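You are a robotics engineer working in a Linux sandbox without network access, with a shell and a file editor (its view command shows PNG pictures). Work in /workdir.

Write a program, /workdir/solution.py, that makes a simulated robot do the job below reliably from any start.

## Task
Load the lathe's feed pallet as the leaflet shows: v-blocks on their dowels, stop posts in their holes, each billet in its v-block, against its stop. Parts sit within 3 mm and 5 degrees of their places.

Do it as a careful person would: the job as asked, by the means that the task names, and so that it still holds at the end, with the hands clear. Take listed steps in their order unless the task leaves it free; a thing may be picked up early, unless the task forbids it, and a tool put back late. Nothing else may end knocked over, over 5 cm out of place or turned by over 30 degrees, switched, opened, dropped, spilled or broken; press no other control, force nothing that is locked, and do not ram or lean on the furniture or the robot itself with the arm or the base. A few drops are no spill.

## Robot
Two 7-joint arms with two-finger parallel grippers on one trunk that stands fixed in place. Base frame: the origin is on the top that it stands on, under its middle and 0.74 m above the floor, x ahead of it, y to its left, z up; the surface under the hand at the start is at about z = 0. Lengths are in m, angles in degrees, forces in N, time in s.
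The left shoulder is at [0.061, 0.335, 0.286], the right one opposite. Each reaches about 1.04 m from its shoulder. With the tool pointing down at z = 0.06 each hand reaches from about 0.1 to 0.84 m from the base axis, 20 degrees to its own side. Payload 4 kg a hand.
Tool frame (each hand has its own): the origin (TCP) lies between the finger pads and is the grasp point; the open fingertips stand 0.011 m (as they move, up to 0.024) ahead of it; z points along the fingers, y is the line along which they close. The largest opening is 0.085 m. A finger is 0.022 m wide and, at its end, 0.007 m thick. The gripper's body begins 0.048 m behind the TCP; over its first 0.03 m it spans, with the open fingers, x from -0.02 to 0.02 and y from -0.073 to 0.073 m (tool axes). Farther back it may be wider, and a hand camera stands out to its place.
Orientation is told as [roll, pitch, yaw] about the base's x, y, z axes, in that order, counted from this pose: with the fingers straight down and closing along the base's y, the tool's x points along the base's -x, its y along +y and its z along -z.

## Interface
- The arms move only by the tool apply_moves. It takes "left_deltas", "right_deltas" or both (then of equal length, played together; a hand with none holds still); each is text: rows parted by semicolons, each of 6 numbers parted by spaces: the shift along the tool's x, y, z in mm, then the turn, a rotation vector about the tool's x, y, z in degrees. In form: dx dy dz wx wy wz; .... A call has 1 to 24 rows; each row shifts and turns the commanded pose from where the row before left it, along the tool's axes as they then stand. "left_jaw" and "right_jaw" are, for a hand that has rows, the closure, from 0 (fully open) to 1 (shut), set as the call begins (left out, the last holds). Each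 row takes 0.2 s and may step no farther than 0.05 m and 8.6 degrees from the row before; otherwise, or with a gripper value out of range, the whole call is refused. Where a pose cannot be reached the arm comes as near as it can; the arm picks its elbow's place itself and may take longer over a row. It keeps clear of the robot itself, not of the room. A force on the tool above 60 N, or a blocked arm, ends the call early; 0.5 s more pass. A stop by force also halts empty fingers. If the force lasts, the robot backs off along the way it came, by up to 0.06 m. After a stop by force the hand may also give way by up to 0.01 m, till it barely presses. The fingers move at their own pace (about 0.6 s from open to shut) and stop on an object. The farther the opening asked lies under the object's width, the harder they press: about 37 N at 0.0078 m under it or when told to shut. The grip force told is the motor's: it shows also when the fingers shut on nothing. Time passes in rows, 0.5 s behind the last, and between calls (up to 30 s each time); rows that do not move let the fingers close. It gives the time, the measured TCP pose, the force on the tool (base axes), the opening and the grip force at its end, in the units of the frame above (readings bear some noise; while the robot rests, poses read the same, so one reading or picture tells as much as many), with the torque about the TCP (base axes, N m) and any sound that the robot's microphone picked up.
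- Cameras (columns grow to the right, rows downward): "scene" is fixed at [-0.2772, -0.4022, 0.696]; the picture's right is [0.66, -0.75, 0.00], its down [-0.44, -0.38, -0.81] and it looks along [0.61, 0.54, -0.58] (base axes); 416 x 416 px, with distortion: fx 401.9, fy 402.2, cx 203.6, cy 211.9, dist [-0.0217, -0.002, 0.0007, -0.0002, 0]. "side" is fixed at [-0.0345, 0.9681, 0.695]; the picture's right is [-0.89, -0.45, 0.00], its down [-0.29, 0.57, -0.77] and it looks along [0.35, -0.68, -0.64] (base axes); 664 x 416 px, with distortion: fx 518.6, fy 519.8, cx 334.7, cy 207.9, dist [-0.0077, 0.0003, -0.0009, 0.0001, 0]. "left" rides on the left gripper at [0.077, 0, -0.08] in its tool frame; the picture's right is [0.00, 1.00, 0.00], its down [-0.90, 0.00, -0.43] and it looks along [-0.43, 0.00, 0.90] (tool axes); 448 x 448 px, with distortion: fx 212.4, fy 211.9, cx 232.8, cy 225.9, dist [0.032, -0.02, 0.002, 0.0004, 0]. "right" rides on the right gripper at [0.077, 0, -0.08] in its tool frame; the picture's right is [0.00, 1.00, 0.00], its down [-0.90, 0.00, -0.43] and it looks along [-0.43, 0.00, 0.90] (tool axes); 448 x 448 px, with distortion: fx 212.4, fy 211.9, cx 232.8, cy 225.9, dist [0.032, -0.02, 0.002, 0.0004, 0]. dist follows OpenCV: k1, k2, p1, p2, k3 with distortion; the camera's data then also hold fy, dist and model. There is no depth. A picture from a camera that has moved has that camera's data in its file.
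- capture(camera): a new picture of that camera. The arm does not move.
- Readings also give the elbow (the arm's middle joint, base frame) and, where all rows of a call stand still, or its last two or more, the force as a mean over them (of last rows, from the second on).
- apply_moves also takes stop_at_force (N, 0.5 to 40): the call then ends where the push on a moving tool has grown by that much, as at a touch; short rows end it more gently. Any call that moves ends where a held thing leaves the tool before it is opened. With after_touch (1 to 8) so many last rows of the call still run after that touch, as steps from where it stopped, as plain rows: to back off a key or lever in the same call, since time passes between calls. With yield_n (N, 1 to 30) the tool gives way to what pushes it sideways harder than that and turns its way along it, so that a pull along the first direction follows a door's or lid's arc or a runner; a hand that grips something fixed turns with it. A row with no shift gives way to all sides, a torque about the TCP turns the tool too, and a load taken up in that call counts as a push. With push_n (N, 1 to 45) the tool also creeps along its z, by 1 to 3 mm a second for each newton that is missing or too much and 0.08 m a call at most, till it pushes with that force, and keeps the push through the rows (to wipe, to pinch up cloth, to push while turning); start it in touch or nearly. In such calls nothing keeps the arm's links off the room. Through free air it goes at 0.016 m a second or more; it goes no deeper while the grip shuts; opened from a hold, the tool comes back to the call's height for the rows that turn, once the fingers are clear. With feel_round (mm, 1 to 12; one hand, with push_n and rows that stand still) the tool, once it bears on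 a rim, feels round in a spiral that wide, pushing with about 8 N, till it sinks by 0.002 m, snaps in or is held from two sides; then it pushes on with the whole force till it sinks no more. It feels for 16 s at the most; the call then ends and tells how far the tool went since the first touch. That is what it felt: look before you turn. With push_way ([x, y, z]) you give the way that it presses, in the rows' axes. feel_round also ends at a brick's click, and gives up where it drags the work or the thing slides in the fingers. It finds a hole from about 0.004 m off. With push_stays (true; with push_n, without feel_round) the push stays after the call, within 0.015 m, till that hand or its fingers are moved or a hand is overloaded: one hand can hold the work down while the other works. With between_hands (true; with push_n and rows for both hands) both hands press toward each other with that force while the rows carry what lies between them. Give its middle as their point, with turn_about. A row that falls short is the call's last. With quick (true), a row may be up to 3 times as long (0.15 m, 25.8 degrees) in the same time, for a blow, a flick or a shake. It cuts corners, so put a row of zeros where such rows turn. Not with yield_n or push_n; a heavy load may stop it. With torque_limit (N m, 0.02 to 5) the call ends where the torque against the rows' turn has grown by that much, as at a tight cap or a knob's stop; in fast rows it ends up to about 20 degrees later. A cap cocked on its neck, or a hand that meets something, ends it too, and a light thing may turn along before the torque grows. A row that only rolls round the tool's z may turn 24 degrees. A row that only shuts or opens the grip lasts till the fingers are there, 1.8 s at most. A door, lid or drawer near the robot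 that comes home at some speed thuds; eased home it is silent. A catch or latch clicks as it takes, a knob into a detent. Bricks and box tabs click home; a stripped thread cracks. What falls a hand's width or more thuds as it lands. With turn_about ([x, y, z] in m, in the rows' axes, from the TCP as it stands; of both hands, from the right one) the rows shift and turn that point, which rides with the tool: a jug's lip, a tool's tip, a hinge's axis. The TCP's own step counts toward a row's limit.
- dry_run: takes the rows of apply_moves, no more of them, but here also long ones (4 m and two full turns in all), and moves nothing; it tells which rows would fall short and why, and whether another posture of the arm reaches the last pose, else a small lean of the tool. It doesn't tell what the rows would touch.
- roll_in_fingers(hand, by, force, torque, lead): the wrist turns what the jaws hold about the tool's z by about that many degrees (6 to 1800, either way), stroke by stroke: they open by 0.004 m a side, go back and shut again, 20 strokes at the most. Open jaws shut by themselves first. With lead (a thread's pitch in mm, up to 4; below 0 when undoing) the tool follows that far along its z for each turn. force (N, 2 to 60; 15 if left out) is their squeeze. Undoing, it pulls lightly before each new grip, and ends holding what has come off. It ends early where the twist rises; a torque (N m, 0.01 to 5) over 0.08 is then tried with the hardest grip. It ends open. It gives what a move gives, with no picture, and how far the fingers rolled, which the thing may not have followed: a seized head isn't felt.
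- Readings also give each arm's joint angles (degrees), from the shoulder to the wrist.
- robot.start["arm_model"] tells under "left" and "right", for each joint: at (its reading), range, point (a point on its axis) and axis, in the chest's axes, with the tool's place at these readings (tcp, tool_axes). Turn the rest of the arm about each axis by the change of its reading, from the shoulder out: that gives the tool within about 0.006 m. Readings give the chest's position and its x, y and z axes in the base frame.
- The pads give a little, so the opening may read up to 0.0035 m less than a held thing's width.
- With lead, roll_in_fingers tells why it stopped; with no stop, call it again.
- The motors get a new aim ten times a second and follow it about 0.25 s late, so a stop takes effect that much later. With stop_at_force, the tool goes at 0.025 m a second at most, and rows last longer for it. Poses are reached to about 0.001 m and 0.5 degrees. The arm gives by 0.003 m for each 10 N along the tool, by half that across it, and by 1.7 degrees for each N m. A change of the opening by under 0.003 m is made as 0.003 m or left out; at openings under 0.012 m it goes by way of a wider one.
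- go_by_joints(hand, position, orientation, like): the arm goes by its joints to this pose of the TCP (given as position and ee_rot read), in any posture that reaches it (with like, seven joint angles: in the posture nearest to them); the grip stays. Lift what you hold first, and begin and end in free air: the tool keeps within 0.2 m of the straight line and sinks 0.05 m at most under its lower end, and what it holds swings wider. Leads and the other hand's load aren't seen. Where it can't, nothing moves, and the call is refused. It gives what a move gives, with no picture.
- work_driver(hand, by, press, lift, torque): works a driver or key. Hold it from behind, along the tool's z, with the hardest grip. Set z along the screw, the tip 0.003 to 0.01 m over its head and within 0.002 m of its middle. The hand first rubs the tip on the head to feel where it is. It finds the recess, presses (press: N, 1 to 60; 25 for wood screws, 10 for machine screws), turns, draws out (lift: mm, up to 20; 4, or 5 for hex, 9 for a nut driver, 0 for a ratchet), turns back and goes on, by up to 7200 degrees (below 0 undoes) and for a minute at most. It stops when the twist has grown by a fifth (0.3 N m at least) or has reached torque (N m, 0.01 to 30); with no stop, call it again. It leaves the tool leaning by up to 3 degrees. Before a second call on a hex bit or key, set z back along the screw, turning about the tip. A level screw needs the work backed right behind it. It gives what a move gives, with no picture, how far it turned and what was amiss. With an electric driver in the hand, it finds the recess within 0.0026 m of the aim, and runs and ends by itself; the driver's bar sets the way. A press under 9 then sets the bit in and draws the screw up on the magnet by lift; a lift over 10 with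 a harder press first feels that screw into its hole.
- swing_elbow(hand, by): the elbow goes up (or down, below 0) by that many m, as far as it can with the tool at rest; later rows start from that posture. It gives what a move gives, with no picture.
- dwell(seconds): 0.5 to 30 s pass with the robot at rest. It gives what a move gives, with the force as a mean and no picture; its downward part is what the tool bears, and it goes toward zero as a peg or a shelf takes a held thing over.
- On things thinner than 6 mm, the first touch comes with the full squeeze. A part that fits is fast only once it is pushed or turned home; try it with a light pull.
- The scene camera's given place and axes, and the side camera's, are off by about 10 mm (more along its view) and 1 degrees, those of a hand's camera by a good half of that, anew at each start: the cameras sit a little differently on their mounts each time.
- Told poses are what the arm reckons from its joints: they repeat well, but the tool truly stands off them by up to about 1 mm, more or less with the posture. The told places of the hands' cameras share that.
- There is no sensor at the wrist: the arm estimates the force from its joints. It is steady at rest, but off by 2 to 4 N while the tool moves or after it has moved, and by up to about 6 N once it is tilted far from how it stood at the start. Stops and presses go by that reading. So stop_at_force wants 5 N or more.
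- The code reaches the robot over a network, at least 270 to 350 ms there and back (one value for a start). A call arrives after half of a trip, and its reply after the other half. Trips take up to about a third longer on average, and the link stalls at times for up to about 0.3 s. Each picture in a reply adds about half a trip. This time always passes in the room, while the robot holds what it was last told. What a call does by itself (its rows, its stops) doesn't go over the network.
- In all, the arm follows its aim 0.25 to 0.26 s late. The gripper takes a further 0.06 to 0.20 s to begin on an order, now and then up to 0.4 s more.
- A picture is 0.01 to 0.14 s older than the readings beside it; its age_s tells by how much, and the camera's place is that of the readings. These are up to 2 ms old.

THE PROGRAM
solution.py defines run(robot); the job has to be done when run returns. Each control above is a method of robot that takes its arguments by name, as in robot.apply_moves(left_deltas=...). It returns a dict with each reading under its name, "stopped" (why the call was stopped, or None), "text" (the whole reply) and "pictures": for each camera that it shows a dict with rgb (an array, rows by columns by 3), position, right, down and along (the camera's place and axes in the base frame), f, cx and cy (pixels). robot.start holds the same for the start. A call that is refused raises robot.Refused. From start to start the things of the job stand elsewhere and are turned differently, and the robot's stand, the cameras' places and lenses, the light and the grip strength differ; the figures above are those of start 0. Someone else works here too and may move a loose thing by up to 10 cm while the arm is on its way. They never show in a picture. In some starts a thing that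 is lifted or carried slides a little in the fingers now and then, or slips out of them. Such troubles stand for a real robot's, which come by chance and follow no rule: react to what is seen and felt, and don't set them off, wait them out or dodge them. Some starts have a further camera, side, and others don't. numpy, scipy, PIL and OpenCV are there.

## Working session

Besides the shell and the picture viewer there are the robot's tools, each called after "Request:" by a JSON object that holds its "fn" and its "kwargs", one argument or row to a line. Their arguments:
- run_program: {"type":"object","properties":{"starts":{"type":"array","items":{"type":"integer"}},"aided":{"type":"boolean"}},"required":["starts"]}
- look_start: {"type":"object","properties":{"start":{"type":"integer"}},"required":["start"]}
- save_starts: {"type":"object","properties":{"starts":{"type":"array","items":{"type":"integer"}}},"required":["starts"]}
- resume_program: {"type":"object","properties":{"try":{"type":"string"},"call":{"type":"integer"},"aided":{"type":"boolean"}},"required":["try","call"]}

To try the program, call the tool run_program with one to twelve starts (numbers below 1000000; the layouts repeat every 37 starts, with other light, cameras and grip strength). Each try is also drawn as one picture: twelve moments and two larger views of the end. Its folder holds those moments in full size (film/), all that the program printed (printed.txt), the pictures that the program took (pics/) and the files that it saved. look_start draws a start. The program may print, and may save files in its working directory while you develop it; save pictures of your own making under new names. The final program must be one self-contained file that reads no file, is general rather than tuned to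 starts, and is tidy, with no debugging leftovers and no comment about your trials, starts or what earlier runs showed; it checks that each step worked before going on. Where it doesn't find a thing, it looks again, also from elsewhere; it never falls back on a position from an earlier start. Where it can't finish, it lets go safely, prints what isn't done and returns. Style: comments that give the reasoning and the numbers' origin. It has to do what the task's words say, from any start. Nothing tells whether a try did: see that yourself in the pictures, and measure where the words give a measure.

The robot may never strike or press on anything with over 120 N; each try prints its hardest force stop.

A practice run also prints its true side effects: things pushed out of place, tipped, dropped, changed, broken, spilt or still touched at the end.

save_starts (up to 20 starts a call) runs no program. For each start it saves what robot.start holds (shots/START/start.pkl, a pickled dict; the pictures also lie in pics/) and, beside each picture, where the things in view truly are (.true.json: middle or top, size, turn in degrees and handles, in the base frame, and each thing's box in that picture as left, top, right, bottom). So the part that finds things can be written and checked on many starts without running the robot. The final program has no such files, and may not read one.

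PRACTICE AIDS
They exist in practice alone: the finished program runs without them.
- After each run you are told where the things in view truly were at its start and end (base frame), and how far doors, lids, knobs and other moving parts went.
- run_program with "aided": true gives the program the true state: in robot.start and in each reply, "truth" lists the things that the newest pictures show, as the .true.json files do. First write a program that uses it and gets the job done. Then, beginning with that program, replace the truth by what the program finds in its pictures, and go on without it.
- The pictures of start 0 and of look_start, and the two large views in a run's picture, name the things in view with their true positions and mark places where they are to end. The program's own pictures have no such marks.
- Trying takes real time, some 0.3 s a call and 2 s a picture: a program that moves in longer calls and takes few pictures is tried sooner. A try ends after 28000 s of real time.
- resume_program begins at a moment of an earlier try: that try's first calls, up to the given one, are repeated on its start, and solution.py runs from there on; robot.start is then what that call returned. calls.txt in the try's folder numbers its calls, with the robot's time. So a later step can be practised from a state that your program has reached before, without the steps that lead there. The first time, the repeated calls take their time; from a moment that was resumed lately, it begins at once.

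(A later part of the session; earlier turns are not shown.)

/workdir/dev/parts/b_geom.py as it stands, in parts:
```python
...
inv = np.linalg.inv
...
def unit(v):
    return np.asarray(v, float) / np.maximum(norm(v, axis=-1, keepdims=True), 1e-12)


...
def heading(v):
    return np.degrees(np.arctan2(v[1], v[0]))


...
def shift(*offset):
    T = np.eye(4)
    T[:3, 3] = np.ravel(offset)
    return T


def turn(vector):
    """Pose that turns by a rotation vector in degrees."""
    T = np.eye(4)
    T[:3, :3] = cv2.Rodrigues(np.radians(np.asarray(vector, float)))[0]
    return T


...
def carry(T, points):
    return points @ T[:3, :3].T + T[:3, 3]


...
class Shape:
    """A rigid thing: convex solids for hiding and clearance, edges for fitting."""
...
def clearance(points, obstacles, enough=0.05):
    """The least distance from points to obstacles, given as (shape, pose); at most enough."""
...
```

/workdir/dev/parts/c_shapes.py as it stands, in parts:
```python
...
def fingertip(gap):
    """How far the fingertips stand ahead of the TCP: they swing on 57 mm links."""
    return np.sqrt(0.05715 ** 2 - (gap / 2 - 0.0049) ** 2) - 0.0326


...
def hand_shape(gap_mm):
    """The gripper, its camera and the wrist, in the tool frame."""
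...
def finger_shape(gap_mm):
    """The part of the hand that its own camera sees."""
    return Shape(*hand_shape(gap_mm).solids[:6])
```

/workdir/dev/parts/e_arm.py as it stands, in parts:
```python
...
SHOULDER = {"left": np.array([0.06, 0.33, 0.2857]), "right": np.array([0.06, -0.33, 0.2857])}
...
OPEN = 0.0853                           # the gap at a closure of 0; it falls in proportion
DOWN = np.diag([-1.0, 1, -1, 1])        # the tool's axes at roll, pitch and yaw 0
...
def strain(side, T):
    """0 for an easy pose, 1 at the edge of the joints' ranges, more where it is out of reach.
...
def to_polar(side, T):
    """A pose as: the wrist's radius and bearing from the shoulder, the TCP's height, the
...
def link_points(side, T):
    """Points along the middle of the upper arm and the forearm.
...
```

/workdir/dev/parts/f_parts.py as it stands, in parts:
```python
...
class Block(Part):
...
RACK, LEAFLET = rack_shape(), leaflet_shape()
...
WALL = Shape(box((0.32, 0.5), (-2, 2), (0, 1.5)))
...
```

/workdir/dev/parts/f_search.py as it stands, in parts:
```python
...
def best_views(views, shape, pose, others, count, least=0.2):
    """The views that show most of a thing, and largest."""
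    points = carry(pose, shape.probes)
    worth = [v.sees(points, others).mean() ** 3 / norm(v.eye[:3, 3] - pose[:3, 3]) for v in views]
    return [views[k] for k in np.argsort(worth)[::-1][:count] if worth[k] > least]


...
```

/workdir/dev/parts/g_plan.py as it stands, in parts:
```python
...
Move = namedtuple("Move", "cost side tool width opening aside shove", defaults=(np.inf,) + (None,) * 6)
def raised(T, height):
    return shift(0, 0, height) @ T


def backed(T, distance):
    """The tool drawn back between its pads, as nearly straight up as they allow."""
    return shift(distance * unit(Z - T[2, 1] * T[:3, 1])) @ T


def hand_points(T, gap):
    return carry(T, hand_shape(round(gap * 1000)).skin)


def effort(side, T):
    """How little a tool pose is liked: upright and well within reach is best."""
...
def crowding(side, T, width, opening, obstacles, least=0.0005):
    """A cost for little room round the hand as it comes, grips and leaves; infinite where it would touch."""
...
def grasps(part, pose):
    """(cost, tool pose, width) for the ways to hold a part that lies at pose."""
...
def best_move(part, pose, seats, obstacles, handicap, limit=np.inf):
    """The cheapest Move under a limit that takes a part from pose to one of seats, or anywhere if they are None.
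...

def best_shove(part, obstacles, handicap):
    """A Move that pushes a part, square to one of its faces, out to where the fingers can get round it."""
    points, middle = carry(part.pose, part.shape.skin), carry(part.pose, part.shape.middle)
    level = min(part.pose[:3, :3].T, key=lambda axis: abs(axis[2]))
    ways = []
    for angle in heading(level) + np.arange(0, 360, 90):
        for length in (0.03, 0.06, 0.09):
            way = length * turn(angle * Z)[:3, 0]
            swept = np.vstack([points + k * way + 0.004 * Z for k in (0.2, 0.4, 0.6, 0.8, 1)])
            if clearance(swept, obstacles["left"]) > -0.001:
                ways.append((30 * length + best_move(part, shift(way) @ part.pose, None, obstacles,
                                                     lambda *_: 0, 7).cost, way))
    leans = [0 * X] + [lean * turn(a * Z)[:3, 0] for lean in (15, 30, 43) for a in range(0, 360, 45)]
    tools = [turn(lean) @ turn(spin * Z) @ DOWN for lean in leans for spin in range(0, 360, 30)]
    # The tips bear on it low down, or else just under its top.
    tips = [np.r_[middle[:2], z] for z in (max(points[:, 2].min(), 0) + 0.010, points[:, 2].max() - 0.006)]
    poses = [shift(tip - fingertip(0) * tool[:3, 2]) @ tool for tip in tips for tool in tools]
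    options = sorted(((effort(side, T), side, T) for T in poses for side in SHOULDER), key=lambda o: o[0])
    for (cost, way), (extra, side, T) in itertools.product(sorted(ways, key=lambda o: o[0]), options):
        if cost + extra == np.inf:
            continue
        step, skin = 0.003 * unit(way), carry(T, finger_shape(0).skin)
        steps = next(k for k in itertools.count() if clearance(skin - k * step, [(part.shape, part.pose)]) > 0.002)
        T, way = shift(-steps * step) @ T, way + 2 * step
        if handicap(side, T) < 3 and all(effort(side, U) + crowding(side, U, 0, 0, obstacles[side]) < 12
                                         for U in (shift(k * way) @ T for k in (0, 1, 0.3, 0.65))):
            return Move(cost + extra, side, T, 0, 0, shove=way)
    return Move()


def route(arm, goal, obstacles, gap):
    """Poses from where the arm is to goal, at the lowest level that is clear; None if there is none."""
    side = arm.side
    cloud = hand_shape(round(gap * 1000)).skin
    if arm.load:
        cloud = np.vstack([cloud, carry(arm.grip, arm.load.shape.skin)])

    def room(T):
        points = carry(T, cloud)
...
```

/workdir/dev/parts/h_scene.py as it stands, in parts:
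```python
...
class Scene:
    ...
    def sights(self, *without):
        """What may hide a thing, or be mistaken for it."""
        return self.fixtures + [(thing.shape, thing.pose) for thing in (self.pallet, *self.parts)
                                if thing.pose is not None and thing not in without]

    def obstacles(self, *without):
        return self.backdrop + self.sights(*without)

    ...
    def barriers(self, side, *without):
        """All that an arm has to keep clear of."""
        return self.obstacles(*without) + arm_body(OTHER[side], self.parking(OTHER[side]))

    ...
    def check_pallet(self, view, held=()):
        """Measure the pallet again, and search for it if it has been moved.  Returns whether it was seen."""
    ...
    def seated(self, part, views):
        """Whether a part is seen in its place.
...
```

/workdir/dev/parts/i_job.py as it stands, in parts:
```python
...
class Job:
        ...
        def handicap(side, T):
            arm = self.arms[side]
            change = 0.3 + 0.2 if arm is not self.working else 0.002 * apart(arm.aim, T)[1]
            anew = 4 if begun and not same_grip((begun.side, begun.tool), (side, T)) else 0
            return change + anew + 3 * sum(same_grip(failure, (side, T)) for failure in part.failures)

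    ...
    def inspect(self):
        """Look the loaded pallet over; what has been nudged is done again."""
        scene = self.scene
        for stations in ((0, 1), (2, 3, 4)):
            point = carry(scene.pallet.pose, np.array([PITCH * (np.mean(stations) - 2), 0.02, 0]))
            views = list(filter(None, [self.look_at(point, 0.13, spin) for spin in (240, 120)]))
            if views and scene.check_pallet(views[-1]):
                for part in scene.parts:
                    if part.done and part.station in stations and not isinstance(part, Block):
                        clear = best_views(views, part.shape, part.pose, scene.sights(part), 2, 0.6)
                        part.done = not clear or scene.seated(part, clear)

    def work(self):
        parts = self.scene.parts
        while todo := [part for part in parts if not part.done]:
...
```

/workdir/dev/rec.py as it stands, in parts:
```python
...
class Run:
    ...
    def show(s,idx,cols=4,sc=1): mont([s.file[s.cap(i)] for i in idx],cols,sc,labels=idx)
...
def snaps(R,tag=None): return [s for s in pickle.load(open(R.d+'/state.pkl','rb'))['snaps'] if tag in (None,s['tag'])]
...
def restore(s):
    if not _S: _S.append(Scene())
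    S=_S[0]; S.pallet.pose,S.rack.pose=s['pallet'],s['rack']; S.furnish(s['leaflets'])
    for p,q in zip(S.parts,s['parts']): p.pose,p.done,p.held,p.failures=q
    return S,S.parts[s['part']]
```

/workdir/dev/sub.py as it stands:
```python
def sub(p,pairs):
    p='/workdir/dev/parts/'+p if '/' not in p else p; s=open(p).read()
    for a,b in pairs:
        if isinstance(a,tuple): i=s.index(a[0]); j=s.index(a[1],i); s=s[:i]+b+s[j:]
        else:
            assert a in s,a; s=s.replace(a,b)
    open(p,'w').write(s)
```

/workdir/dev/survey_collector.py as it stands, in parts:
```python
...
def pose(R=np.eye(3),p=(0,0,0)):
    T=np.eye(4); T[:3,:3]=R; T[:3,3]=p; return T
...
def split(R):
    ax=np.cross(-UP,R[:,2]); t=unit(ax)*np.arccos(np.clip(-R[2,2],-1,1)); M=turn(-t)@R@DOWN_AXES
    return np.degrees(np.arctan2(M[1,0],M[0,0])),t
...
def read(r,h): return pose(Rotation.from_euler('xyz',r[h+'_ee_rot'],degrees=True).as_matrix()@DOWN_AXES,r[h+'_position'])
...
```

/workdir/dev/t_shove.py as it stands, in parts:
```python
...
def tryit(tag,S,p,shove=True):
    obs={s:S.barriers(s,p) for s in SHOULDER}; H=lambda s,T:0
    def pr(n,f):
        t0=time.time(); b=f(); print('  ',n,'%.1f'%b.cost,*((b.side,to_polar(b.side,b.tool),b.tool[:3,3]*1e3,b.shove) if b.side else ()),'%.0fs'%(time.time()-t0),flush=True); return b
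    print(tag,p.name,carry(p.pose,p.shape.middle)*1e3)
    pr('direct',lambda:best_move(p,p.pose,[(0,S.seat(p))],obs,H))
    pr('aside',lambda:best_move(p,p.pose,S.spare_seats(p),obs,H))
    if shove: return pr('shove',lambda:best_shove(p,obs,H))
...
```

```bash
cd /workdir && python3 - <<'E'
exec(open('/workdir/dev/sub.py').read())
sub('/workdir/dev/parts/i_job.py',[("""            if views and scene.check_pallet(views[-1]):
                for part in scene.parts:
                    if part.done and part.station in stations and not isinstance(part, Block):
                        clear = best_views(views, part.shape, part.pose, scene.sights(part), 2, 0.6)
                        part.done = not clear or scene.seated(part, clear)
""","""            for part in scene.parts:
                if part.done and part.station in stations and not isinstance(part, Block):
                    # Part and pallet are measured in the same picture, so that the camera's own error drops out.
                    clear = best_views(views, part.shape, part.pose, scene.sights(part), 1, 0.6)
                    if clear and scene.check_pallet(clear[0]):
                        part.done = scene.seated(part, clear)
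""")])
E
cat dev/parts/c_shapes.py; python3 - <<'E'
exec(open('/workdir/dev/rec.py').read())
R=Run('020_start42'); R.show([c for c in R.caps if 171<c<200][:8],4,1)
E
```

```text
# ---------------------------------------------------------------- the things
# Sizes were measured on close pictures of the parts and by touching the bench.

PLATE_TOP = 0.019
DOWEL_TOP = 0.030
PITCH = 0.076                    # between the pallet's stations, along its x
BLOCK_Y = -0.0025                # a v-block's middle on the pallet; its dowels are LUG either side
LUG = 0.028
NEAR_HOLE, FAR_HOLE = 0.0455, 0.0655
GROOVE = 0.014                   # height of the foot of the 90 degree groove in a v-block
POST_RADIUS, POST_LENGTH, SPIGOT = 0.008, 0.065, 0.012
RACK_TOP, RACK_HOLES = 0.017, 0.044 * np.arange(-2, 3)
SQUARE = [(-1, -1), (1, -1), (1, 1), (-1, 1), (-1, -1)]

# The leaflet's plan, stations 1 to 5: v-block and its height; billet, its length and diameter.
PLAN = [("blue", 0.033, "aluminium", 0.120, 0.045),
        ("green", 0.026, "copper", 0.080, 0.028),
        ("red", 0.031, "nylon", 0.120, 0.040),
        ("yellow", 0.028, "steel", 0.080, 0.032),
        ("white", 0.025, "brass", 0.120, 0.025)]


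def pallet_shape():
    """Origin on the bench under the middle; x from station 1 to 5, y toward the holes."""
    length, width = 0.1958, 0.0827
    stations = PITCH * np.arange(-2, 3)
    dowels = list(itertools.product(stations, (BLOCK_Y - LUG, BLOCK_Y + LUG)))
    shape = Shape(box((-length, length), (-width, width), (0, PLATE_TOP)),
                  *(drum(0.0033, PLATE_TOP, DOWEL_TOP, x, y) for x, y in dowels))
    for z in (0.0017, PLATE_TOP - 0.0003):
        shape.add_line(*((x * length, y * width, z) for x, y in SQUARE), step=0.012)
    for x, y in itertools.product(stations, (NEAR_HOLE, FAR_HOLE)):     # the white rings
        shape.add_circle(0.0082, PLATE_TOP, x, y, bright=-1)
        shape.add_circle(0.0058, PLATE_TOP, x, y, bright=1)
    return shape


def block_shape(height):
    """Origin under the middle; the groove and the two lugs lie along y."""
    side, end, lug_side, lug_end, lug_top = 0.024, 0.020, 0.015, 0.037, 0.006
    mouth = height - GROOVE
    halves = [np.array([(s * x, y, z) for y in (-end, end) for x, z in
                        ((0, 0), (side, 0), (side, height), (mouth, height), (0, GROOVE))]) for s in (-1, 1)]
    shape = Shape(*halves, box((-lug_side, lug_side), (-lug_end, lug_end), (0, lug_top)))
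    for s, t in itertools.product((-1, 1), repeat=2):
        def line(*corners):
            shape.add_line(*((s * x, t * y, z) for x, y, z in corners))
        line((0, end, GROOVE), (mouth, end, height), (side, end, height), (side, end, 0), (lug_side, end, 0))
        for x, z in ((side, 0), (side, height), (mouth, height)):
            line((x, 0, z), (x, end, z))
        for z in (0, lug_top):
            line((lug_side, end, z), (lug_side, lug_end - 0.002, z))
            line((lug_side - 0.002, lug_end, z), (0, lug_end, z))
    for y in (-LUG, LUG):
        shape.add_circle(0.0045, lug_top, 0, y, bright=1)
    return shape


def billet_shape(length, diameter):
    """Origin in the middle, axis along z."""
    shape = Shape(drum(diameter / 2, -length / 2, length / 2))
    shape.barrel = (diameter / 2, -length / 2, length / 2)
    for z in (-length / 2, length / 2):
        shape.add_circle(diameter / 2 - 0.0005, z, count=32)
    return shape


def post_shape():
    """Origin at the shoulder that the post stands on, axis along z, spigot below, top chamfered."""
    top = POST_LENGTH - SPIGOT
    face, rim = (0.0069, top), (POST_RADIUS - 0.0001, top - 0.0014)
    shape = Shape(np.vstack([drum(POST_RADIUS, 0, rim[1]), circle(*face, count=16)]), drum(0.005, -SPIGOT, 0))
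    shape.barrel = (POST_RADIUS, 0, rim[1])
    for radius, z in (face, rim, (POST_RADIUS - 0.0002, 0.0006), (0.0047, 0.0006 - SPIGOT)):
        shape.add_circle(radius, z, count=32)
    return shape


def rack_shape(*solids):
    """The posts' wooden rack, along y, with any further solids."""
    length, width = 0.107, 0.015
    shape = Shape(box((-width, width), (-length, length), (0, RACK_TOP)), *solids)
    for z in (0, RACK_TOP):
        shape.add_line(*((x * width, y * length, z) for x, y in SQUARE), step=0.006)
    return shape


def full_rack_shape():
    """The rack with its five posts, which tell it from other wooden things."""
    top = RACK_TOP + POST_LENGTH - SPIGOT
    shape = rack_shape(*(drum(POST_RADIUS - 0.001, RACK_TOP, top, 0, y) for y in RACK_HOLES))
    for y in RACK_HOLES:
        shape.add_circle(POST_RADIUS - 0.0005, top, 0, y)
    shape.middle[2] = 0.012     # the height at which its colour is looked for
    return shape


def leaflet_shape():
    """An A3 sheet on a stand, leaning back along x by 30 degrees; origin at the middle of its lower edge."""
    sheet = [((x + 1) / 2 * 0.149, y * 0.212, 0.004 + (x + 1) / 2 * 0.258) for x, y in SQUARE]
    shape = Shape(np.vstack([sheet, box((0, 0.19), (-0.212, 0.212), (0,))]))
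    shape.add_line(*sheet, step=0.012, bright=1)
    return shape


def fingertip(gap):
    """How far the fingertips stand ahead of the TCP: they swing on 57 mm links."""
    return np.sqrt(0.05715 ** 2 - (gap / 2 - 0.0049) ** 2) - 0.0326


@lru_cache(maxsize=None)
def hand_shape(gap_mm):
    """The gripper, its camera and the wrist, in the tool frame."""
    pad, tip = gap_mm / 2000, fingertip(gap_mm / 1000)
    finger = [(pad, tip), (pad + 0.007, tip), (pad + 0.012, tip - 0.009),
              (pad + 0.015, tip - 0.038), (pad, tip - 0.038)]
    knuckle = [(pad + 0.002, tip - 0.038), (pad + 0.015, tip - 0.038), (pad + 0.031, tip - 0.047),
               (pad + 0.031, tip - 0.056), (pad + 0.002, tip - 0.056)]
    links = [(pad + 0.001, tip - 0.052), (pad + 0.031, tip - 0.052), (0.068, -0.070),
             (0.068, -0.093), (0.006, -0.080)]
    solids = [np.array([(x, s * y, z) for x in (-half, half) for y, z in profile])
              for s in (-1, 1) for profile, half in ((finger, 0.011), (knuckle, 0.014), (links, 0.020))]
    palm = np.vstack([box((-0.02, 0.02), (-0.02, 0.02), (-0.062,)), drum(0.039, -0.145, -0.085)])
    return Shape(*solids, palm,
                 box((-0.060, -0.035), (-0.022, 0.022), (-0.118, -0.075)),     # box opposite the camera
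                 box((0.030, 0.078), (-0.047, 0.047), (-0.175, -0.135)),       # the wrist's own sensor head
                 drum(0.040, -0.340, -0.145),
                 box((0.035, 0.102), (-0.022, 0.022), (-0.112, -0.072)))       # camera on its bracket


@lru_cache(maxsize=None)
def finger_shape(gap_mm):
    """The part of the hand that its own camera sees."""
    return Shape(*hand_shape(gap_mm).solids[:6])
```

View /workdir/runs/020_start42/film.png

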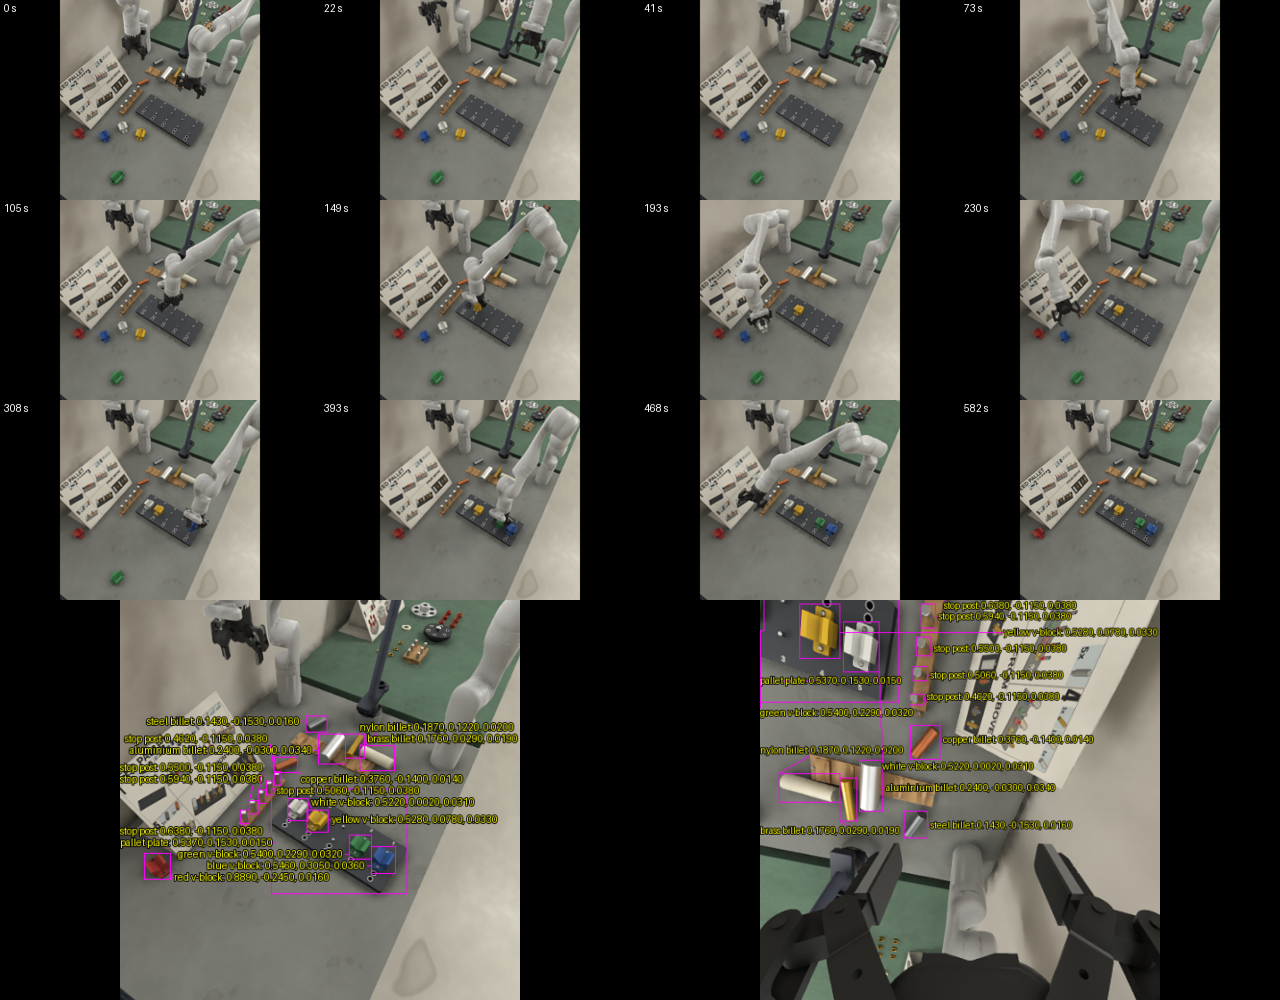

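View /workdir/dev/a.png

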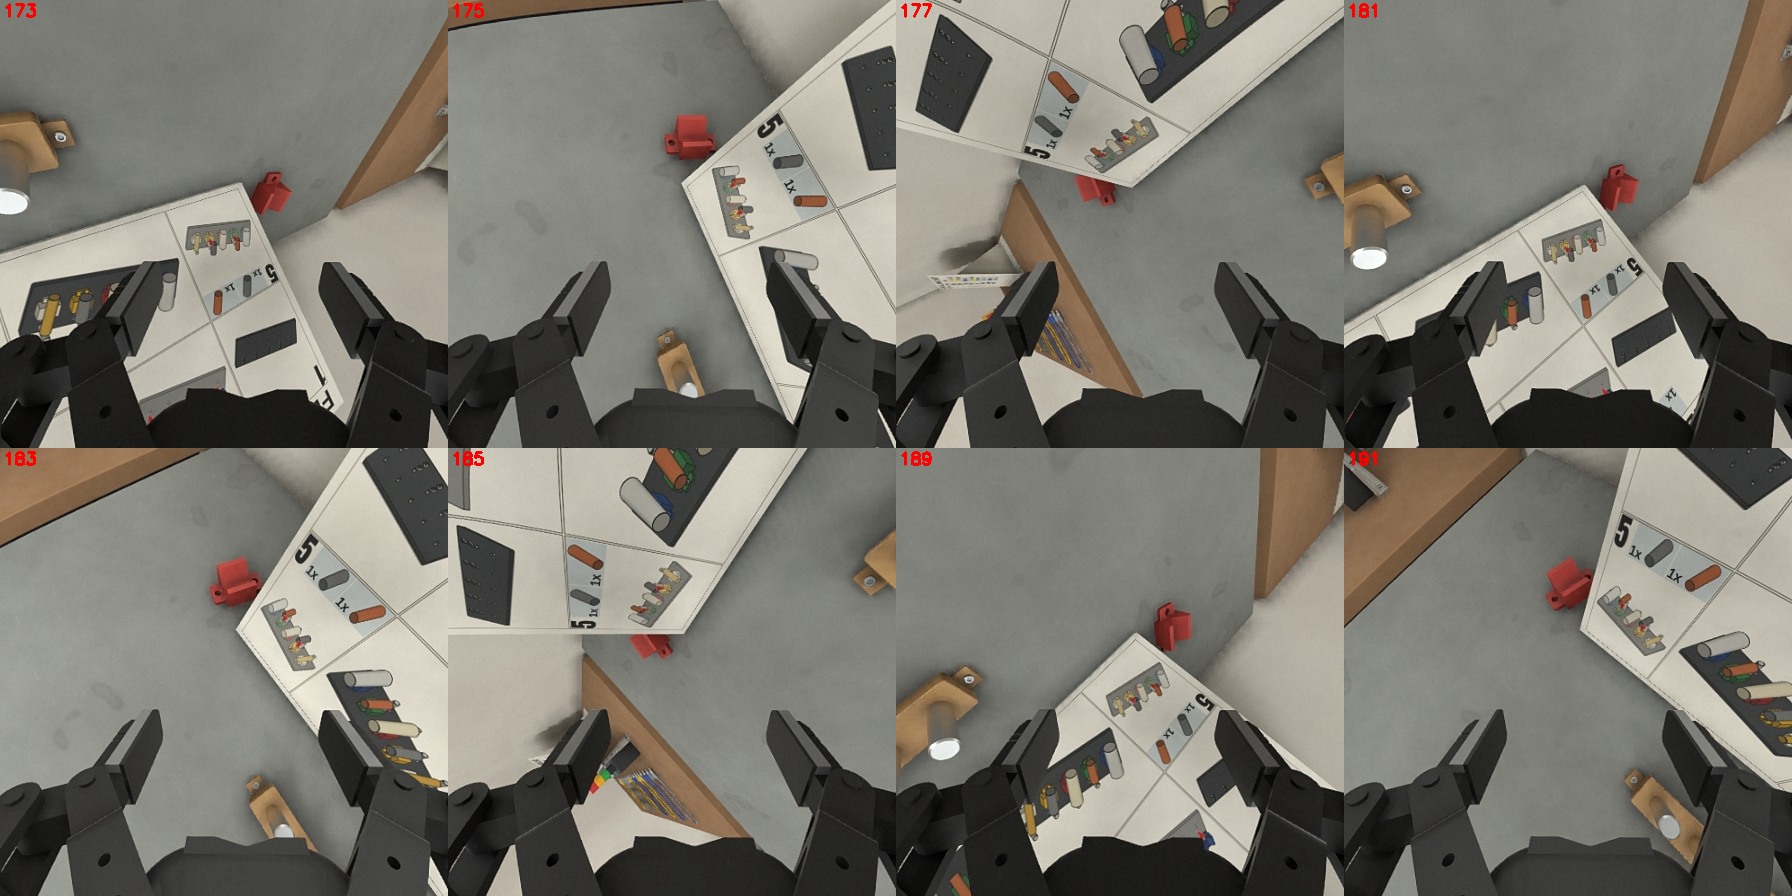

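```bash
cd /workdir && cat > dev/x.py <<'E'
exec(open('/workdir/dev/rec.py').read())
R=Run('020_start42')
s=snaps(R,'plan')[-1]; S,part=restore(s); part.failures=[]
print(part.name,carry(part.pose,part.shape.middle),heading(part.pose[:3,0]),[ (T[:3,3],heading(T[:3,0])) for T in s['leaflets']], s['leaflets'][0][:3,3]*1e3)
ob=S.barriers('right',part)
LEANS=tuple(range(-60,61,4))
base=[h for h in Block.holds]
out=[]
for skew in range(-45,46,5):
    best=None
    for h in base:
        part.holds=[h]
        P=shift(carry(part.pose,h[0]))@turn(skew*Z)@shift(-carry(part.pose,h[0]))@part.pose
        for cost,T,w in grasps(part,P):
            st=strain('right',T); 
            if st>1.25: continue
            op=w/np.cos(np.radians(skew))+.022*abs(np.tan(np.radians(skew)))+.006
            if op>OPEN: continue
            pts=np.vstack([hand_points(backed(T,k),op) for k in (0,.012,.03,.06)]+[hand_points(T,w)])
            room=min(clearance(pts,ob,.03),.03); fl=pts[:,2].min(); own=clearance(hand_points(T,op),[(part.shape,part.pose)],.01)
            if fl<.0005: continue
            r=(room,st,strain('right',raised(T,.06)),np.degrees(np.arccos(-T[2,2])),np.round(h[0],3).tolist(),w,own,to_polar('right',T)[5],clearance(link_points('right',T),ob,.1))
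            if st<1 and (best is None or r[0]>best[0]): best=r
    if best: print(skew,'room %.1f strain %.2f %.2f lean %.0f'%(best[0]*1e3,*best[1:4]),best[4:6],'own %.1f spin %.0f link %.3f'%(best[6]*1e3,*best[7:]))
E
python3 dev/x.py
```

```text
red v-block [ 0.89 -0.24  0.02] 164.1925774153241 [(array([ 0.63, -0.21,  0.  ]), np.float64(-91.01721287558215))] [ 626.2  -206.82    0.  ]
-35 room -14.2 strain 0.76 0.66 lean 56 ([0.016, 0.0, 0.023], 0.04) own 4.2 spin 105 link 0.100
-30 room -10.5 strain 0.92 0.86 lean 52 ([-0.016, 0.0, 0.023], 0.04) own 2.7 spin 113 link 0.100
-25 room -9.6 strain 0.99 1.06 lean 40 ([-0.016, 0.0, 0.023], 0.04) own 3.0 spin 122 link 0.100
-20 room -9.4 strain 0.88 1.00 lean 36 ([-0.016, 0.0, 0.023], 0.04) own 5.6 spin 129 link 0.100
-15 room -11.0 strain 0.92 1.09 lean 32 ([-0.016, 0.0, 0.023], 0.04) own 4.6 spin 136 link 0.100
-10 room -12.8 strain 0.64 0.75 lean 32 ([-0.016, 0.0, 0.023], 0.04) own 4.0 spin 142 link 0.100
-5 room -9.3 strain 0.86 1.04 lean 28 ([-0.016, 0.0, 0.023], 0.04) own 3.2 spin 148 link 0.100
0 room -11.5 strain 0.68 0.82 lean 28 ([-0.016, 0.0, 0.023], 0.04) own 3.0 spin 154 link 0.100
5 room -7.0 strain 0.55 0.67 lean 28 ([-0.016, 0.0, 0.023], 0.04) own 3.2 spin 160 link 0.100
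10 room -0.3 strain 0.99 1.27 lean 24 ([-0.016, 0.0, 0.023], 0.04) own 3.7 spin 166 link 0.088
15 room -6.1 strain 0.51 0.64 lean 24 ([0.0, 0.0, 0.018], 0.04) own 1.8 spin 172 link 0.100
20 room -9.8 strain 0.63 0.80 lean 20 ([0.016, 0.0, 0.023], 0.04) own 5.6 spin 177 link 0.100
25 room -9.7 strain 0.62 0.80 lean 20 ([0.016, 0.0, 0.023], 0.04) own 4.1 spin 183 link 0.100
30 room -15.6 strain 0.63 0.81 lean 20 ([0.016, 0.0, 0.023], 0.04) own 3.5 spin 189 link 0.100
35 room -20.4 strain 0.97 1.24 lean 24 ([-0.016, 0.0, 0.023], 0.04) own 3.1 spin 196 link 0.064
40 room -21.8 strain 0.98 1.23 lean 24 ([-0.016, 0.0, 0.023], 0.04) own 1.7 spin 202 link 0.058
45 room -22.3 strain 0.66 0.80 lean 28 ([-0.016, 0.0, 0.023], 0.04) own 3.6 spin 208 link 0.063
```

```bash
cd /workdir && cat > dev/x.py <<'E'
exec(open('/workdir/dev/rec.py').read())
from scipy.optimize import differential_evolution
R=Run('020_start42')
s=snaps(R,'plan')[-1]; S,part=restore(s); part.failures=[]
ob=[(sh,T) for sh,T in S.barriers('right',part) if sh is LEAFLET or sh is WALL]
P=part.pose
if P[0,0]<0: P=P@turn(180*Z)
def tool(x,w):
    cx,tipz,lean,skew,tilt=x
    Rm=turn((heading(P[:3,0])+skew)*Z)@turn(tilt*X)@turn(-lean*Y)@turn(180*Z)@DOWN
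    tip=carry(P,np.array([cx,0,tipz]))
    return shift(tip-fingertip(w)*Rm[:3,2])@Rm
for maxskew,maxtilt,op in ((0,0,.047),(12,0,.051),(12,6,.053),(12,12,.055),(20,20,.06),(0,12,.051),(0,20,.055)):
    def f(x):
        T=tool(x,.04); pts=hand_points(T,op)
        return -clearance(pts,ob,.03)+.05*max(0,strain('right',T)-.95)+max(0,.001-clearance(pts,[(part.shape,P)],.002))*3
    r=differential_evolution(f,[(-.02,.02),(.014,.022),(15,45),(-maxskew-1e-3,maxskew+1e-3),(-maxtilt-1e-3,maxtilt+1e-3)],seed=0,maxiter=30,popsize=10,polish=False)
    T=tool(r.x,.04)
    per=[clearance(carry(T,Shape(so).skin),ob,.03)*1e3 for so in hand_shape(round(op*1e3)).solids]
    print(maxskew,maxtilt,'%.1f'%(-r.fun*1e3),r.x*[1e3,1e3,1,1,1],'strain %.2f'%strain('right',T),np.round(per,0))
E
python3 dev/x.py
```

```text
0 0 -9.6 [20.   14.19 25.21  0.   -0.  ] strain 0.95 [ 30.  30.  30.  30.  23. -10.   6.   8.  22.  30.  30.]
12 0 0.5 [19.99 21.92 23.91  8.35  0.  ] strain 0.95 [30. 30. 28. 30. 30.  1.  4.  1. 27. 27. 30.]
12 6 2.1 [19.34 21.88 24.77 11.5  -5.86] strain 0.95 [30. 30. 30. 30. 30.  2. 10.  2. 30. 30. 30.]
12 12 2.2 [19.15 21.69 24.81 11.9  -6.73] strain 0.95 [30. 30. 30. 30. 30.  3. 10.  2. 30. 30. 30.]
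20 20 6.4 [ 17.49  21.93  24.81  19.17 -19.92] strain 0.95 [30. 30. 28. 30. 30.  6. 17.  6. 30. 30. 30.]
0 12 -6.0 [  2.1   21.82  27.94   0.   -11.9 ] strain 0.95 [30. 30. 30. 20.  6. -6. 23. 26. 30. 30. 30.]
0 20 -1.1 [  6.93  21.69  32.93   0.   -19.55] strain 0.95 [30. 30. 30. 22.  8. -1. 27. 27. 30. 30. 30.]
```

```bash
cd /workdir && cat > dev/x2.py <<'E'
exec(open('/workdir/dev/x.py').read().split('def tool')[0])
print(heading(P[:3,0]))
def tool(x):
    cx,cy,tipz,lean,dirn,spin=x
    Rm=turn(dirn*Z)@turn(lean*Y)@turn(-dirn*Z)@turn(spin*Z)@DOWN
    return shift(carry(P,np.array([cx,cy,tipz]))-fingertip(0)*Rm[:3,2])@Rm
for name,bx,by,bz,leans in (('groove',(-.008,.012),(-.006,.006),(.022,.028),(15,40)),('groove2',(-.008,.012),(-.006,.006),(.022,.028),(15,60)),('groove3',(-.008,.012),(0,.014),(.022,.028),(15,45)),('hookfar',(-.012,.012),(-.04,-.022),(.012,.026),(15,50)),('side',(-.04,-.026),(0,.018),(.012,.026),(15,64))):
    def f(x):
        T=tool(x); pts=hand_points(T,0)
        return -clearance(pts,ob,.03)+.05*max(0,strain('right',T)-.9)+max(0,.0005-clearance(pts,[(part.shape,P)],.002))*3
    r=differential_evolution(f,[bx,by,bz,leans,(90,200),(0,360)],seed=0,maxiter=40,popsize=10,polish=False)
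    T=tool(r.x)
    per=[clearance(carry(T,Shape(so).skin),ob,.03)*1e3 for so in hand_shape(0).solids]
    print(name,'%.1f'%(-r.fun*1e3),r.x*[1e3,1e3,1e3,1,1,1],'strain %.2f'%strain('right',T),np.round(per,0))
E
python3 dev/x2.py
```

```text
-15.807422584675896
groove 19.9 [  8.13   5.84  27.85  38.63 137.95 213.98] strain 0.89 [30. 21. 20. 30. 26. 21. 30. 20. 30. 30. 30.]
groove2 20.0 [  8.27   5.95  27.91  38.75 137.97 215.06] strain 0.89 [30. 20. 20. 30. 27. 22. 30. 20. 30. 30. 30.]
groove3 24.3 [ 10.29  13.78  27.99  39.23 139.44 203.68] strain 0.90 [30. 28. 25. 30. 29. 24. 30. 26. 30. 30. 30.]
hookfar 2.5 [  3.56 -28.48  25.92  39.85 130.25 197.92] strain 0.90 [21.  9.  4. 24. 14.  3. 12.  3. 30. 30. 30.]
side 14.7 [-26.04  17.92  25.87  52.07 128.94 195.96] strain 0.81 [15. 30. 30. 15. 26. 30. 30. 30. 30. 30. 30.]
```

```bash
cd /workdir && cat dev/parts/b_geom.py | sed -n 60,165p; cat dev/t_shove.py
```

```text
def circle(radius, z, x=0.0, y=0.0, count=24):
    a = np.linspace(0, 2 * np.pi, count, endpoint=False)
    return np.c_[x + radius * np.cos(a), y + radius * np.sin(a), np.full(count, z)]


def drum(radius, low, high, x=0.0, y=0.0):
    return np.vstack([circle(radius, z, x, y, 16) for z in (low, high)])


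class Shape:
    """A rigid thing: convex solids for hiding and clearance, edges for fitting."""

    def __init__(self, *solids):
        self.solids = solids
        self.planes = [np.unique(ConvexHull(s).equations.round(6), axis=0) for s in solids]
        self.corners = np.vstack(solids)
        self.low, self.high = self.corners.min(0), self.corners.max(0)
        self.middle = (self.low + self.high) / 2
        self.radius = norm(self.corners - self.middle, axis=1).max()
        self.edges = np.empty((0, 9))   # point, direction, way to the brighter side (or 0)
        self.barrel = None              # radius, bottom and top of a round side along z

    def add_line(self, *corners, step=0.003, bright=0):
        """Straight edges, without their rounded ends; bright is 1 where the side of their middle is brighter."""
        for a, b in zip(np.array(corners[:-1]), np.array(corners[1:])):
            count = max(1, round(norm(b - a) / step) - 1)
            inward = bright * unit(np.mean(corners, axis=0) - (a + b) / 2)
            for k in np.arange(1, count + 1) / (count + 1):
                self.edges = np.vstack([self.edges, np.r_[a + k * (b - a), unit(b - a), inward]])

    def add_circle(self, radius, z, x=0.0, y=0.0, bright=0, count=16):
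        """A level round edge; bright is 1 where its outside is brighter, -1 its inside."""
        out = circle(1, 0, count=count)
        rows = np.c_[circle(radius, z, x, y, count), np.cross(Z, out), bright * out]
        self.edges = np.vstack([self.edges, rows])

    def outline(self, eye):
        """The edges, with the two lines along which a round side turns away from eye."""
        if self.barrel is None:
            return self.edges
        radius, low, high = self.barrel
        spread = np.degrees(np.arccos(radius / max(norm(eye[:2]), 1.01 * radius)))
        heights = np.linspace(low, high, int((high - low) / 0.003) + 2)[1:-1]
        rows = np.zeros((2, len(heights), 9))
        for row, a in zip(rows, np.radians(heading(eye) + np.array([-spread, spread]))):
            row[:, :2], row[:, 2], row[:, 5] = (radius * np.cos(a), radius * np.sin(a)), heights, 1
        return np.vstack([self.edges, *rows])

    def distance(self, points):
        """How far points lie outside (never overestimated); below 0 inside."""
        return np.min([(points @ p[:, :3].T + p[:, 3]).max(1) for p in self.planes], axis=0)

    def hides(self, eye, points, grow):
        """Which points the shape, grown by a margin, hides from eye."""
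        hidden = np.zeros(len(points), bool)
        for p in self.planes:
            outside = p[:, :3] @ eye + p[:, 3] - grow
            rate = (points - eye) @ p[:, :3].T + 1e-12
            crossing = -outside / rate
            enter = np.where(rate < 0, crossing, 0).max(1)
            leave = np.where(rate > 0, crossing, 1).min(1)
            hidden |= enter < np.minimum(leave, 1)
        return hidden

    @cached_property
    def skins(self):
        """Points on each solid's surface, about a fifth of its size apart."""
        weights = np.array([w for w in itertools.product(range(6), repeat=3) if sum(w) == 5]) / 5
        skins = []
        for solid in self.solids:
            points = np.vstack([solid, *weights @ solid[ConvexHull(solid).simplices]])
            cell = np.clip(np.ptp(solid, axis=0) / 4, 0.002, 0.012)
            skins.append(points[np.unique(np.round(points / cell), axis=0, return_index=True)[1]])
        return skins

    @cached_property
    def skin(self):
        points = np.vstack(self.skins)
        return points[self.distance(points) > -1e-4]

    @cached_property
    def probes(self):
        """Some fifty points spread evenly over the surface."""
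        return self.skin[np.unique(np.round(self.skin / self.radius * 4), axis=0, return_index=True)[1]]


def clearance(points, obstacles, enough=0.05):
    """The least distance from points to obstacles, given as (shape, pose); at most enough."""
    middle = (points.min(0) + points.max(0)) / 2
    radius = norm(points.max(0) - middle)
    for shape, T in obstacles:
        if norm(carry(T, shape.middle) - middle) < radius + shape.radius + enough:
            local = (points - T[:3, 3]) @ T[:3, :3]
            local = local[((local > shape.low - abs(enough)) & (local < shape.high + abs(enough))).all(1)]
            if len(local):
                enough = min(enough, shape.distance(local).min())
    return enough


exec(open('/workdir/dev/rec.py').read())
def tryit(tag,S,p,shove=True):
    obs={s:S.barriers(s,p) for s in SHOULDER}; H=lambda s,T:0
    def pr(n,f):
        t0=time.time(); b=f(); print('  ',n,'%.1f'%b.cost,*((b.side,to_polar(b.side,b.tool),b.tool[:3,3]*1e3,b.shove) if b.side else ()),'%.0fs'%(time.time()-t0),flush=True); return b
    print(tag,p.name,carry(p.pose,p.shape.middle)*1e3)
    pr('direct',lambda:best_move(p,p.pose,[(0,S.seat(p))],obs,H))
    pr('aside',lambda:best_move(p,p.pose,S.spare_seats(p),obs,H))
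    if shove: return pr('shove',lambda:best_shove(p,obs,H))
if __name__=='__main__':
    R=Run('012_start5'); S=scene_of(R); p=[p for p in S.parts if p.colour=='red'][0]
    p.pose=tpose([t for t in truth(5) if 'red' in t['name']][0])
    for q in S.parts:
        if q.colour in('blue','white','yellow','green'): q.pose=S.seat(q)
    tryit('B',S,p)
    R=Run('017_start21'); S,p=restore(snaps(R,'plan')[-1]); p=S.parts[11]; tryit('A',S,p)
    q=[q for q in S.parts if q.colour=='steel' and isinstance(q,Billet)][0]
    q.pose=q.normal(S.pallet.pose@shift(0,-.0827-.0162,.016)@turn(90*Y)); tryit('edge',S,q)
    q.pose=q.normal(S.pallet.pose@shift(0,.0827+.0162,.016)@turn(90*Y)); tryit('edge',S,q)
    R=Run('018_start23'); S,p=restore([s for s in snaps(R,'plan') if s['call']==187][0]); tryit('C',S,p)
    p.pose=p.normal(S.rack.pose@shift(-.0232,0,.008)@turn(90*X)); tryit('rackside',S,p)
    p.pose=p.normal(S.rack.pose@shift(.0232,0,.008)@turn(90*X)); tryit('rackback',S,p)
```

```bash
cd /workdir && python3 - <<'E'
exec(open('/workdir/dev/sub.py').read())
sub('/workdir/dev/parts/g_plan.py',[(("def best_shove(","def route("),'''def bearing_on(part, T, direction):
    """The shut fingers, drawn back from T till they are just free of a part: in its groove, or behind it."""
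    skin, inside = carry(T, finger_shape(0).skin), False
    for back in np.arange(-0.016, 0.1, 0.002):
        free = clearance(skin - back * direction, [(part.shape, part.pose)], 0.002) > 0.001
        if free and inside:
            return shift(-back * direction) @ T
        inside = not free
    return None


def best_shove(part, obstacles, handicap):
    """A Move that pushes a part, square to one of its faces, toward where the fingers can get round it."""
    points, middle = carry(part.pose, part.shape.skin), carry(part.pose, part.shape.middle)
    level = min(part.pose[:3, :3].T, key=lambda axis: abs(axis[2]))
    ways = []
    for angle in heading(level) + np.arange(0, 360, 90):
        tries = []
        for length in (0.03, 0.06, 0.09):
            way = length * turn(angle * Z)[:3, 0]
            swept = np.vstack([points + k * way + 0.004 * Z for k in (0.2, 0.4, 0.6, 0.8, 1)])
            if clearance(swept, obstacles["left"]) > -0.001:
                grip = best_move(part, shift(way) @ part.pose, None, obstacles, lambda *_: 0, 7)
                tries += [(30 * length + grip.cost, way)] if grip.side else []
        ways += sorted(tries, key=lambda o: o[0])[:1]
    leans = [0 * X] + [lean * turn(a * Z)[:3, 0] for lean, step in ((15, 45), (30, 30), (38, 10), (46, 10))
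                       for a in range(0, 360, step)]
    tools = [turn(lean) @ turn(spin * Z) @ DOWN for lean in leans for spin in range(0, 360, 30)]
    # The tips bear on it low down, or else just under its top.
    poses = [(cost, shift(np.r_[middle[:2], z] - fingertip(0) * tool[:3, 2]) @ tool) for tool in tools
             for cost, z in ((0, max(points[:, 2].min(), 0) + 0.010), (2, points[:, 2].max() - 0.003))]
    options = sorted(((cost + effort(side, T), side, T) for cost, T in poses for side in SHOULDER), key=lambda o: o[0])
    options = [option for option in options if option[0] < np.inf]
    # At the edge of its reach the arm may manage only a share of the way; the next shove goes on from there.
    for share, (cost, way), (extra, side, T) in itertools.product((1, 0.3), sorted(ways, key=lambda o: o[0]), options):
        T, way = bearing_on(part, T, unit(way)), share * way + 0.005 * unit(way)
        if T is not None and handicap(side, T) < 3 and all(
                effort(side, U) < np.inf and crowding(side, U, 0, 0, obstacles[side], 0.002) < np.inf
                for U in (shift(k * way) @ T for k in (1, 0, 0.3, 0.65))):
            return Move(cost + extra, side, T, 0, 0, shove=way)
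    return Move()


''')])
E
cat > dev/x.py <<'E'
__name__='x'
exec(open('/workdir/dev/t_shove.py').read())
R=Run('020_start42'); S,p=restore(snaps(R,'plan')[-1]); p.failures=[]
for k in range(4):
    b=tryit('B',S,p)
    if not b.side: break
    ob=S.barriers(b.side,p); print([round(clearance(hand_points(shift(k*b.shove)@b.tool,0),ob,.03)*1e3,1) for k in (0,.5,1)],[strain(b.side,shift(k*b.shove)@b.tool) for k in (0,1)],carry(inv(p.pose)@b.tool,fingertip(0)*Z)*1e3)
    p.pose=shift(b.shove-.005*unit(b.shove))@p.pose
E
python3 dev/x.py
```

```text
B red v-block [ 891.1  -243.66   17.63]
   direct inf 0s
   aside inf 0s
   shove 13.8 right [  0.66  22.03   0.05 -40.63 -21.57 187.97] [ 846.9  -223.69   47.34] [ 0.06 -0.02  0.  ] 7s
[np.float64(2.4), np.float64(11.0), np.float64(8.5)] [0, np.float64(0.7321662988637349)] [31.97  0.16 28.37]
B red v-block [ 948.83 -260.     17.63]
   direct 13.7 right [  0.7   10.75   0.04 -20.62 -40.   153.74] [ 956.45 -261.88   38.87] None 0s
   aside 9.9 right [  0.72   9.86   0.03 -15.71 -31.28 154.56] [ 941.63 -257.74   34.89] None 0s
   shove 12.2 right [  0.7    8.41   0.05 -12.   -36.05 141.59] [ 943.7  -260.12   49.61] [ 0.01 -0.    0.  ] 7s
[np.float64(8.2), np.float64(11.9), np.float64(13.0)] [np.float64(0.4073114847261131), np.float64(0.6983117229802166)] [-10.03   0.16  28.28]
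B red v-block [ 957.49 -262.45   17.63]
   direct 11.8 right [  0.72  10.1    0.04 -15.85 -31.21 154.31] [ 934.9  -255.77   39.85] None 0s
   aside 13.2 right [  0.72  10.1    0.04 -15.85 -31.21 154.31] [ 934.9  -255.77   39.85] None 0s
   shove inf 6s
```

```bash
cd /workdir && python3 - <<'E'
exec(open('/workdir/dev/sub.py').read())
sub('/workdir/dev/parts/g_plan.py',[(("    options = [option for option in options if option[0]","def route("),'''    options = [option for option in options if option[0] < np.inf]
    ways.sort(key=lambda o: o[0])
    # With room to spare if it can be.  At the edge of its reach the arm may manage only a share of the way.
    for tight, share, (cost, way), (extra, side, T) in itertools.product((0.1, 12), (1, 0.3), ways, options):
        T, way = bearing_on(part, T, unit(way)), share * way + 0.005 * unit(way)
        if T is not None and handicap(side, T) < 3 and all(
                effort(side, U) < np.inf and crowding(side, U, 0, 0, obstacles[side]) < tight
                for U in (shift(k * way) @ T for k in (1, 0, 0.3, 0.65))):
            return Move(cost + extra, side, T, 0, 0, shove=way)
    return Move()


''')])
E
python3 dev/x.py; time python3 dev/t_shove.py
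```

```text
B red v-block [ 891.1  -243.66   17.63]
   direct inf 0s
   aside inf 0s
   shove 13.8 right [  0.7   20.01   0.05 -39.84 -22.99 219.99] [ 885.39 -234.58   47.34] [ 0.02 -0.01  0.  ] 10s
[np.float64(5.7), np.float64(8.7), np.float64(9.8)] [np.float64(0.2849692471280813), np.float64(0.6887582153136207)] [-8.03  0.16 28.28]
B red v-block [ 908.42 -248.56   17.63]
   direct inf 0s
   aside inf 0s
   shove inf 10s
B red v-block [ 889.  -245.    15.5]
   direct inf 0s
   aside inf 0s
   shove inf 14s
A nylon billet [ 120.37 -274.15   16.86]
   direct 12.2 left [  0.47 -98.08   0.03  19.47 -15.69  51.14] [  82.8  -233.95   32.53] None 2s
   aside 13.1 left [  0.47 -98.08   0.03  19.47 -15.69  51.14] [  82.8  -233.95   32.53] None 3s
   shove 4.2 left [  0.71 -67.17   0.03 -27.65  11.64 277.17] [ 181.69 -326.76   31.08] [-0.06  0.07  0.  ] 21s
edge steel billet [168.23 181.22  16.05]
   direct inf 1s
   aside inf 1s
   shove 2.9 right [  0.53  75.66   0.05   0.    -0.   284.34] [191.81 185.7   53.39] [-0.03 -0.01  0.  ] 10s
edge steel billet [362.56 218.14  16.05]
   direct inf 2s
   aside inf 2s
   shove inf 82s
C stop post 2 [512.   222.04   9.11]
   direct inf 1s
   aside inf 1s
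   shove inf 3s
rackside stop post 2 [441.56 180.55   8.  ]
   direct inf 1s
   aside inf 1s
   shove 4.1 right [  0.68  69.69   0.03 -29.57   5.05 200.31] [430.84 232.63  31.08] [ 0.   -0.09  0.  ] 92s
rackback stop post 2 [487.96 180.73   8.  ]
   direct inf 0s
   aside inf 1s
   shove inf 75s
real	5m14.422s
user	5m14.389s
sys	0m0.108s
```

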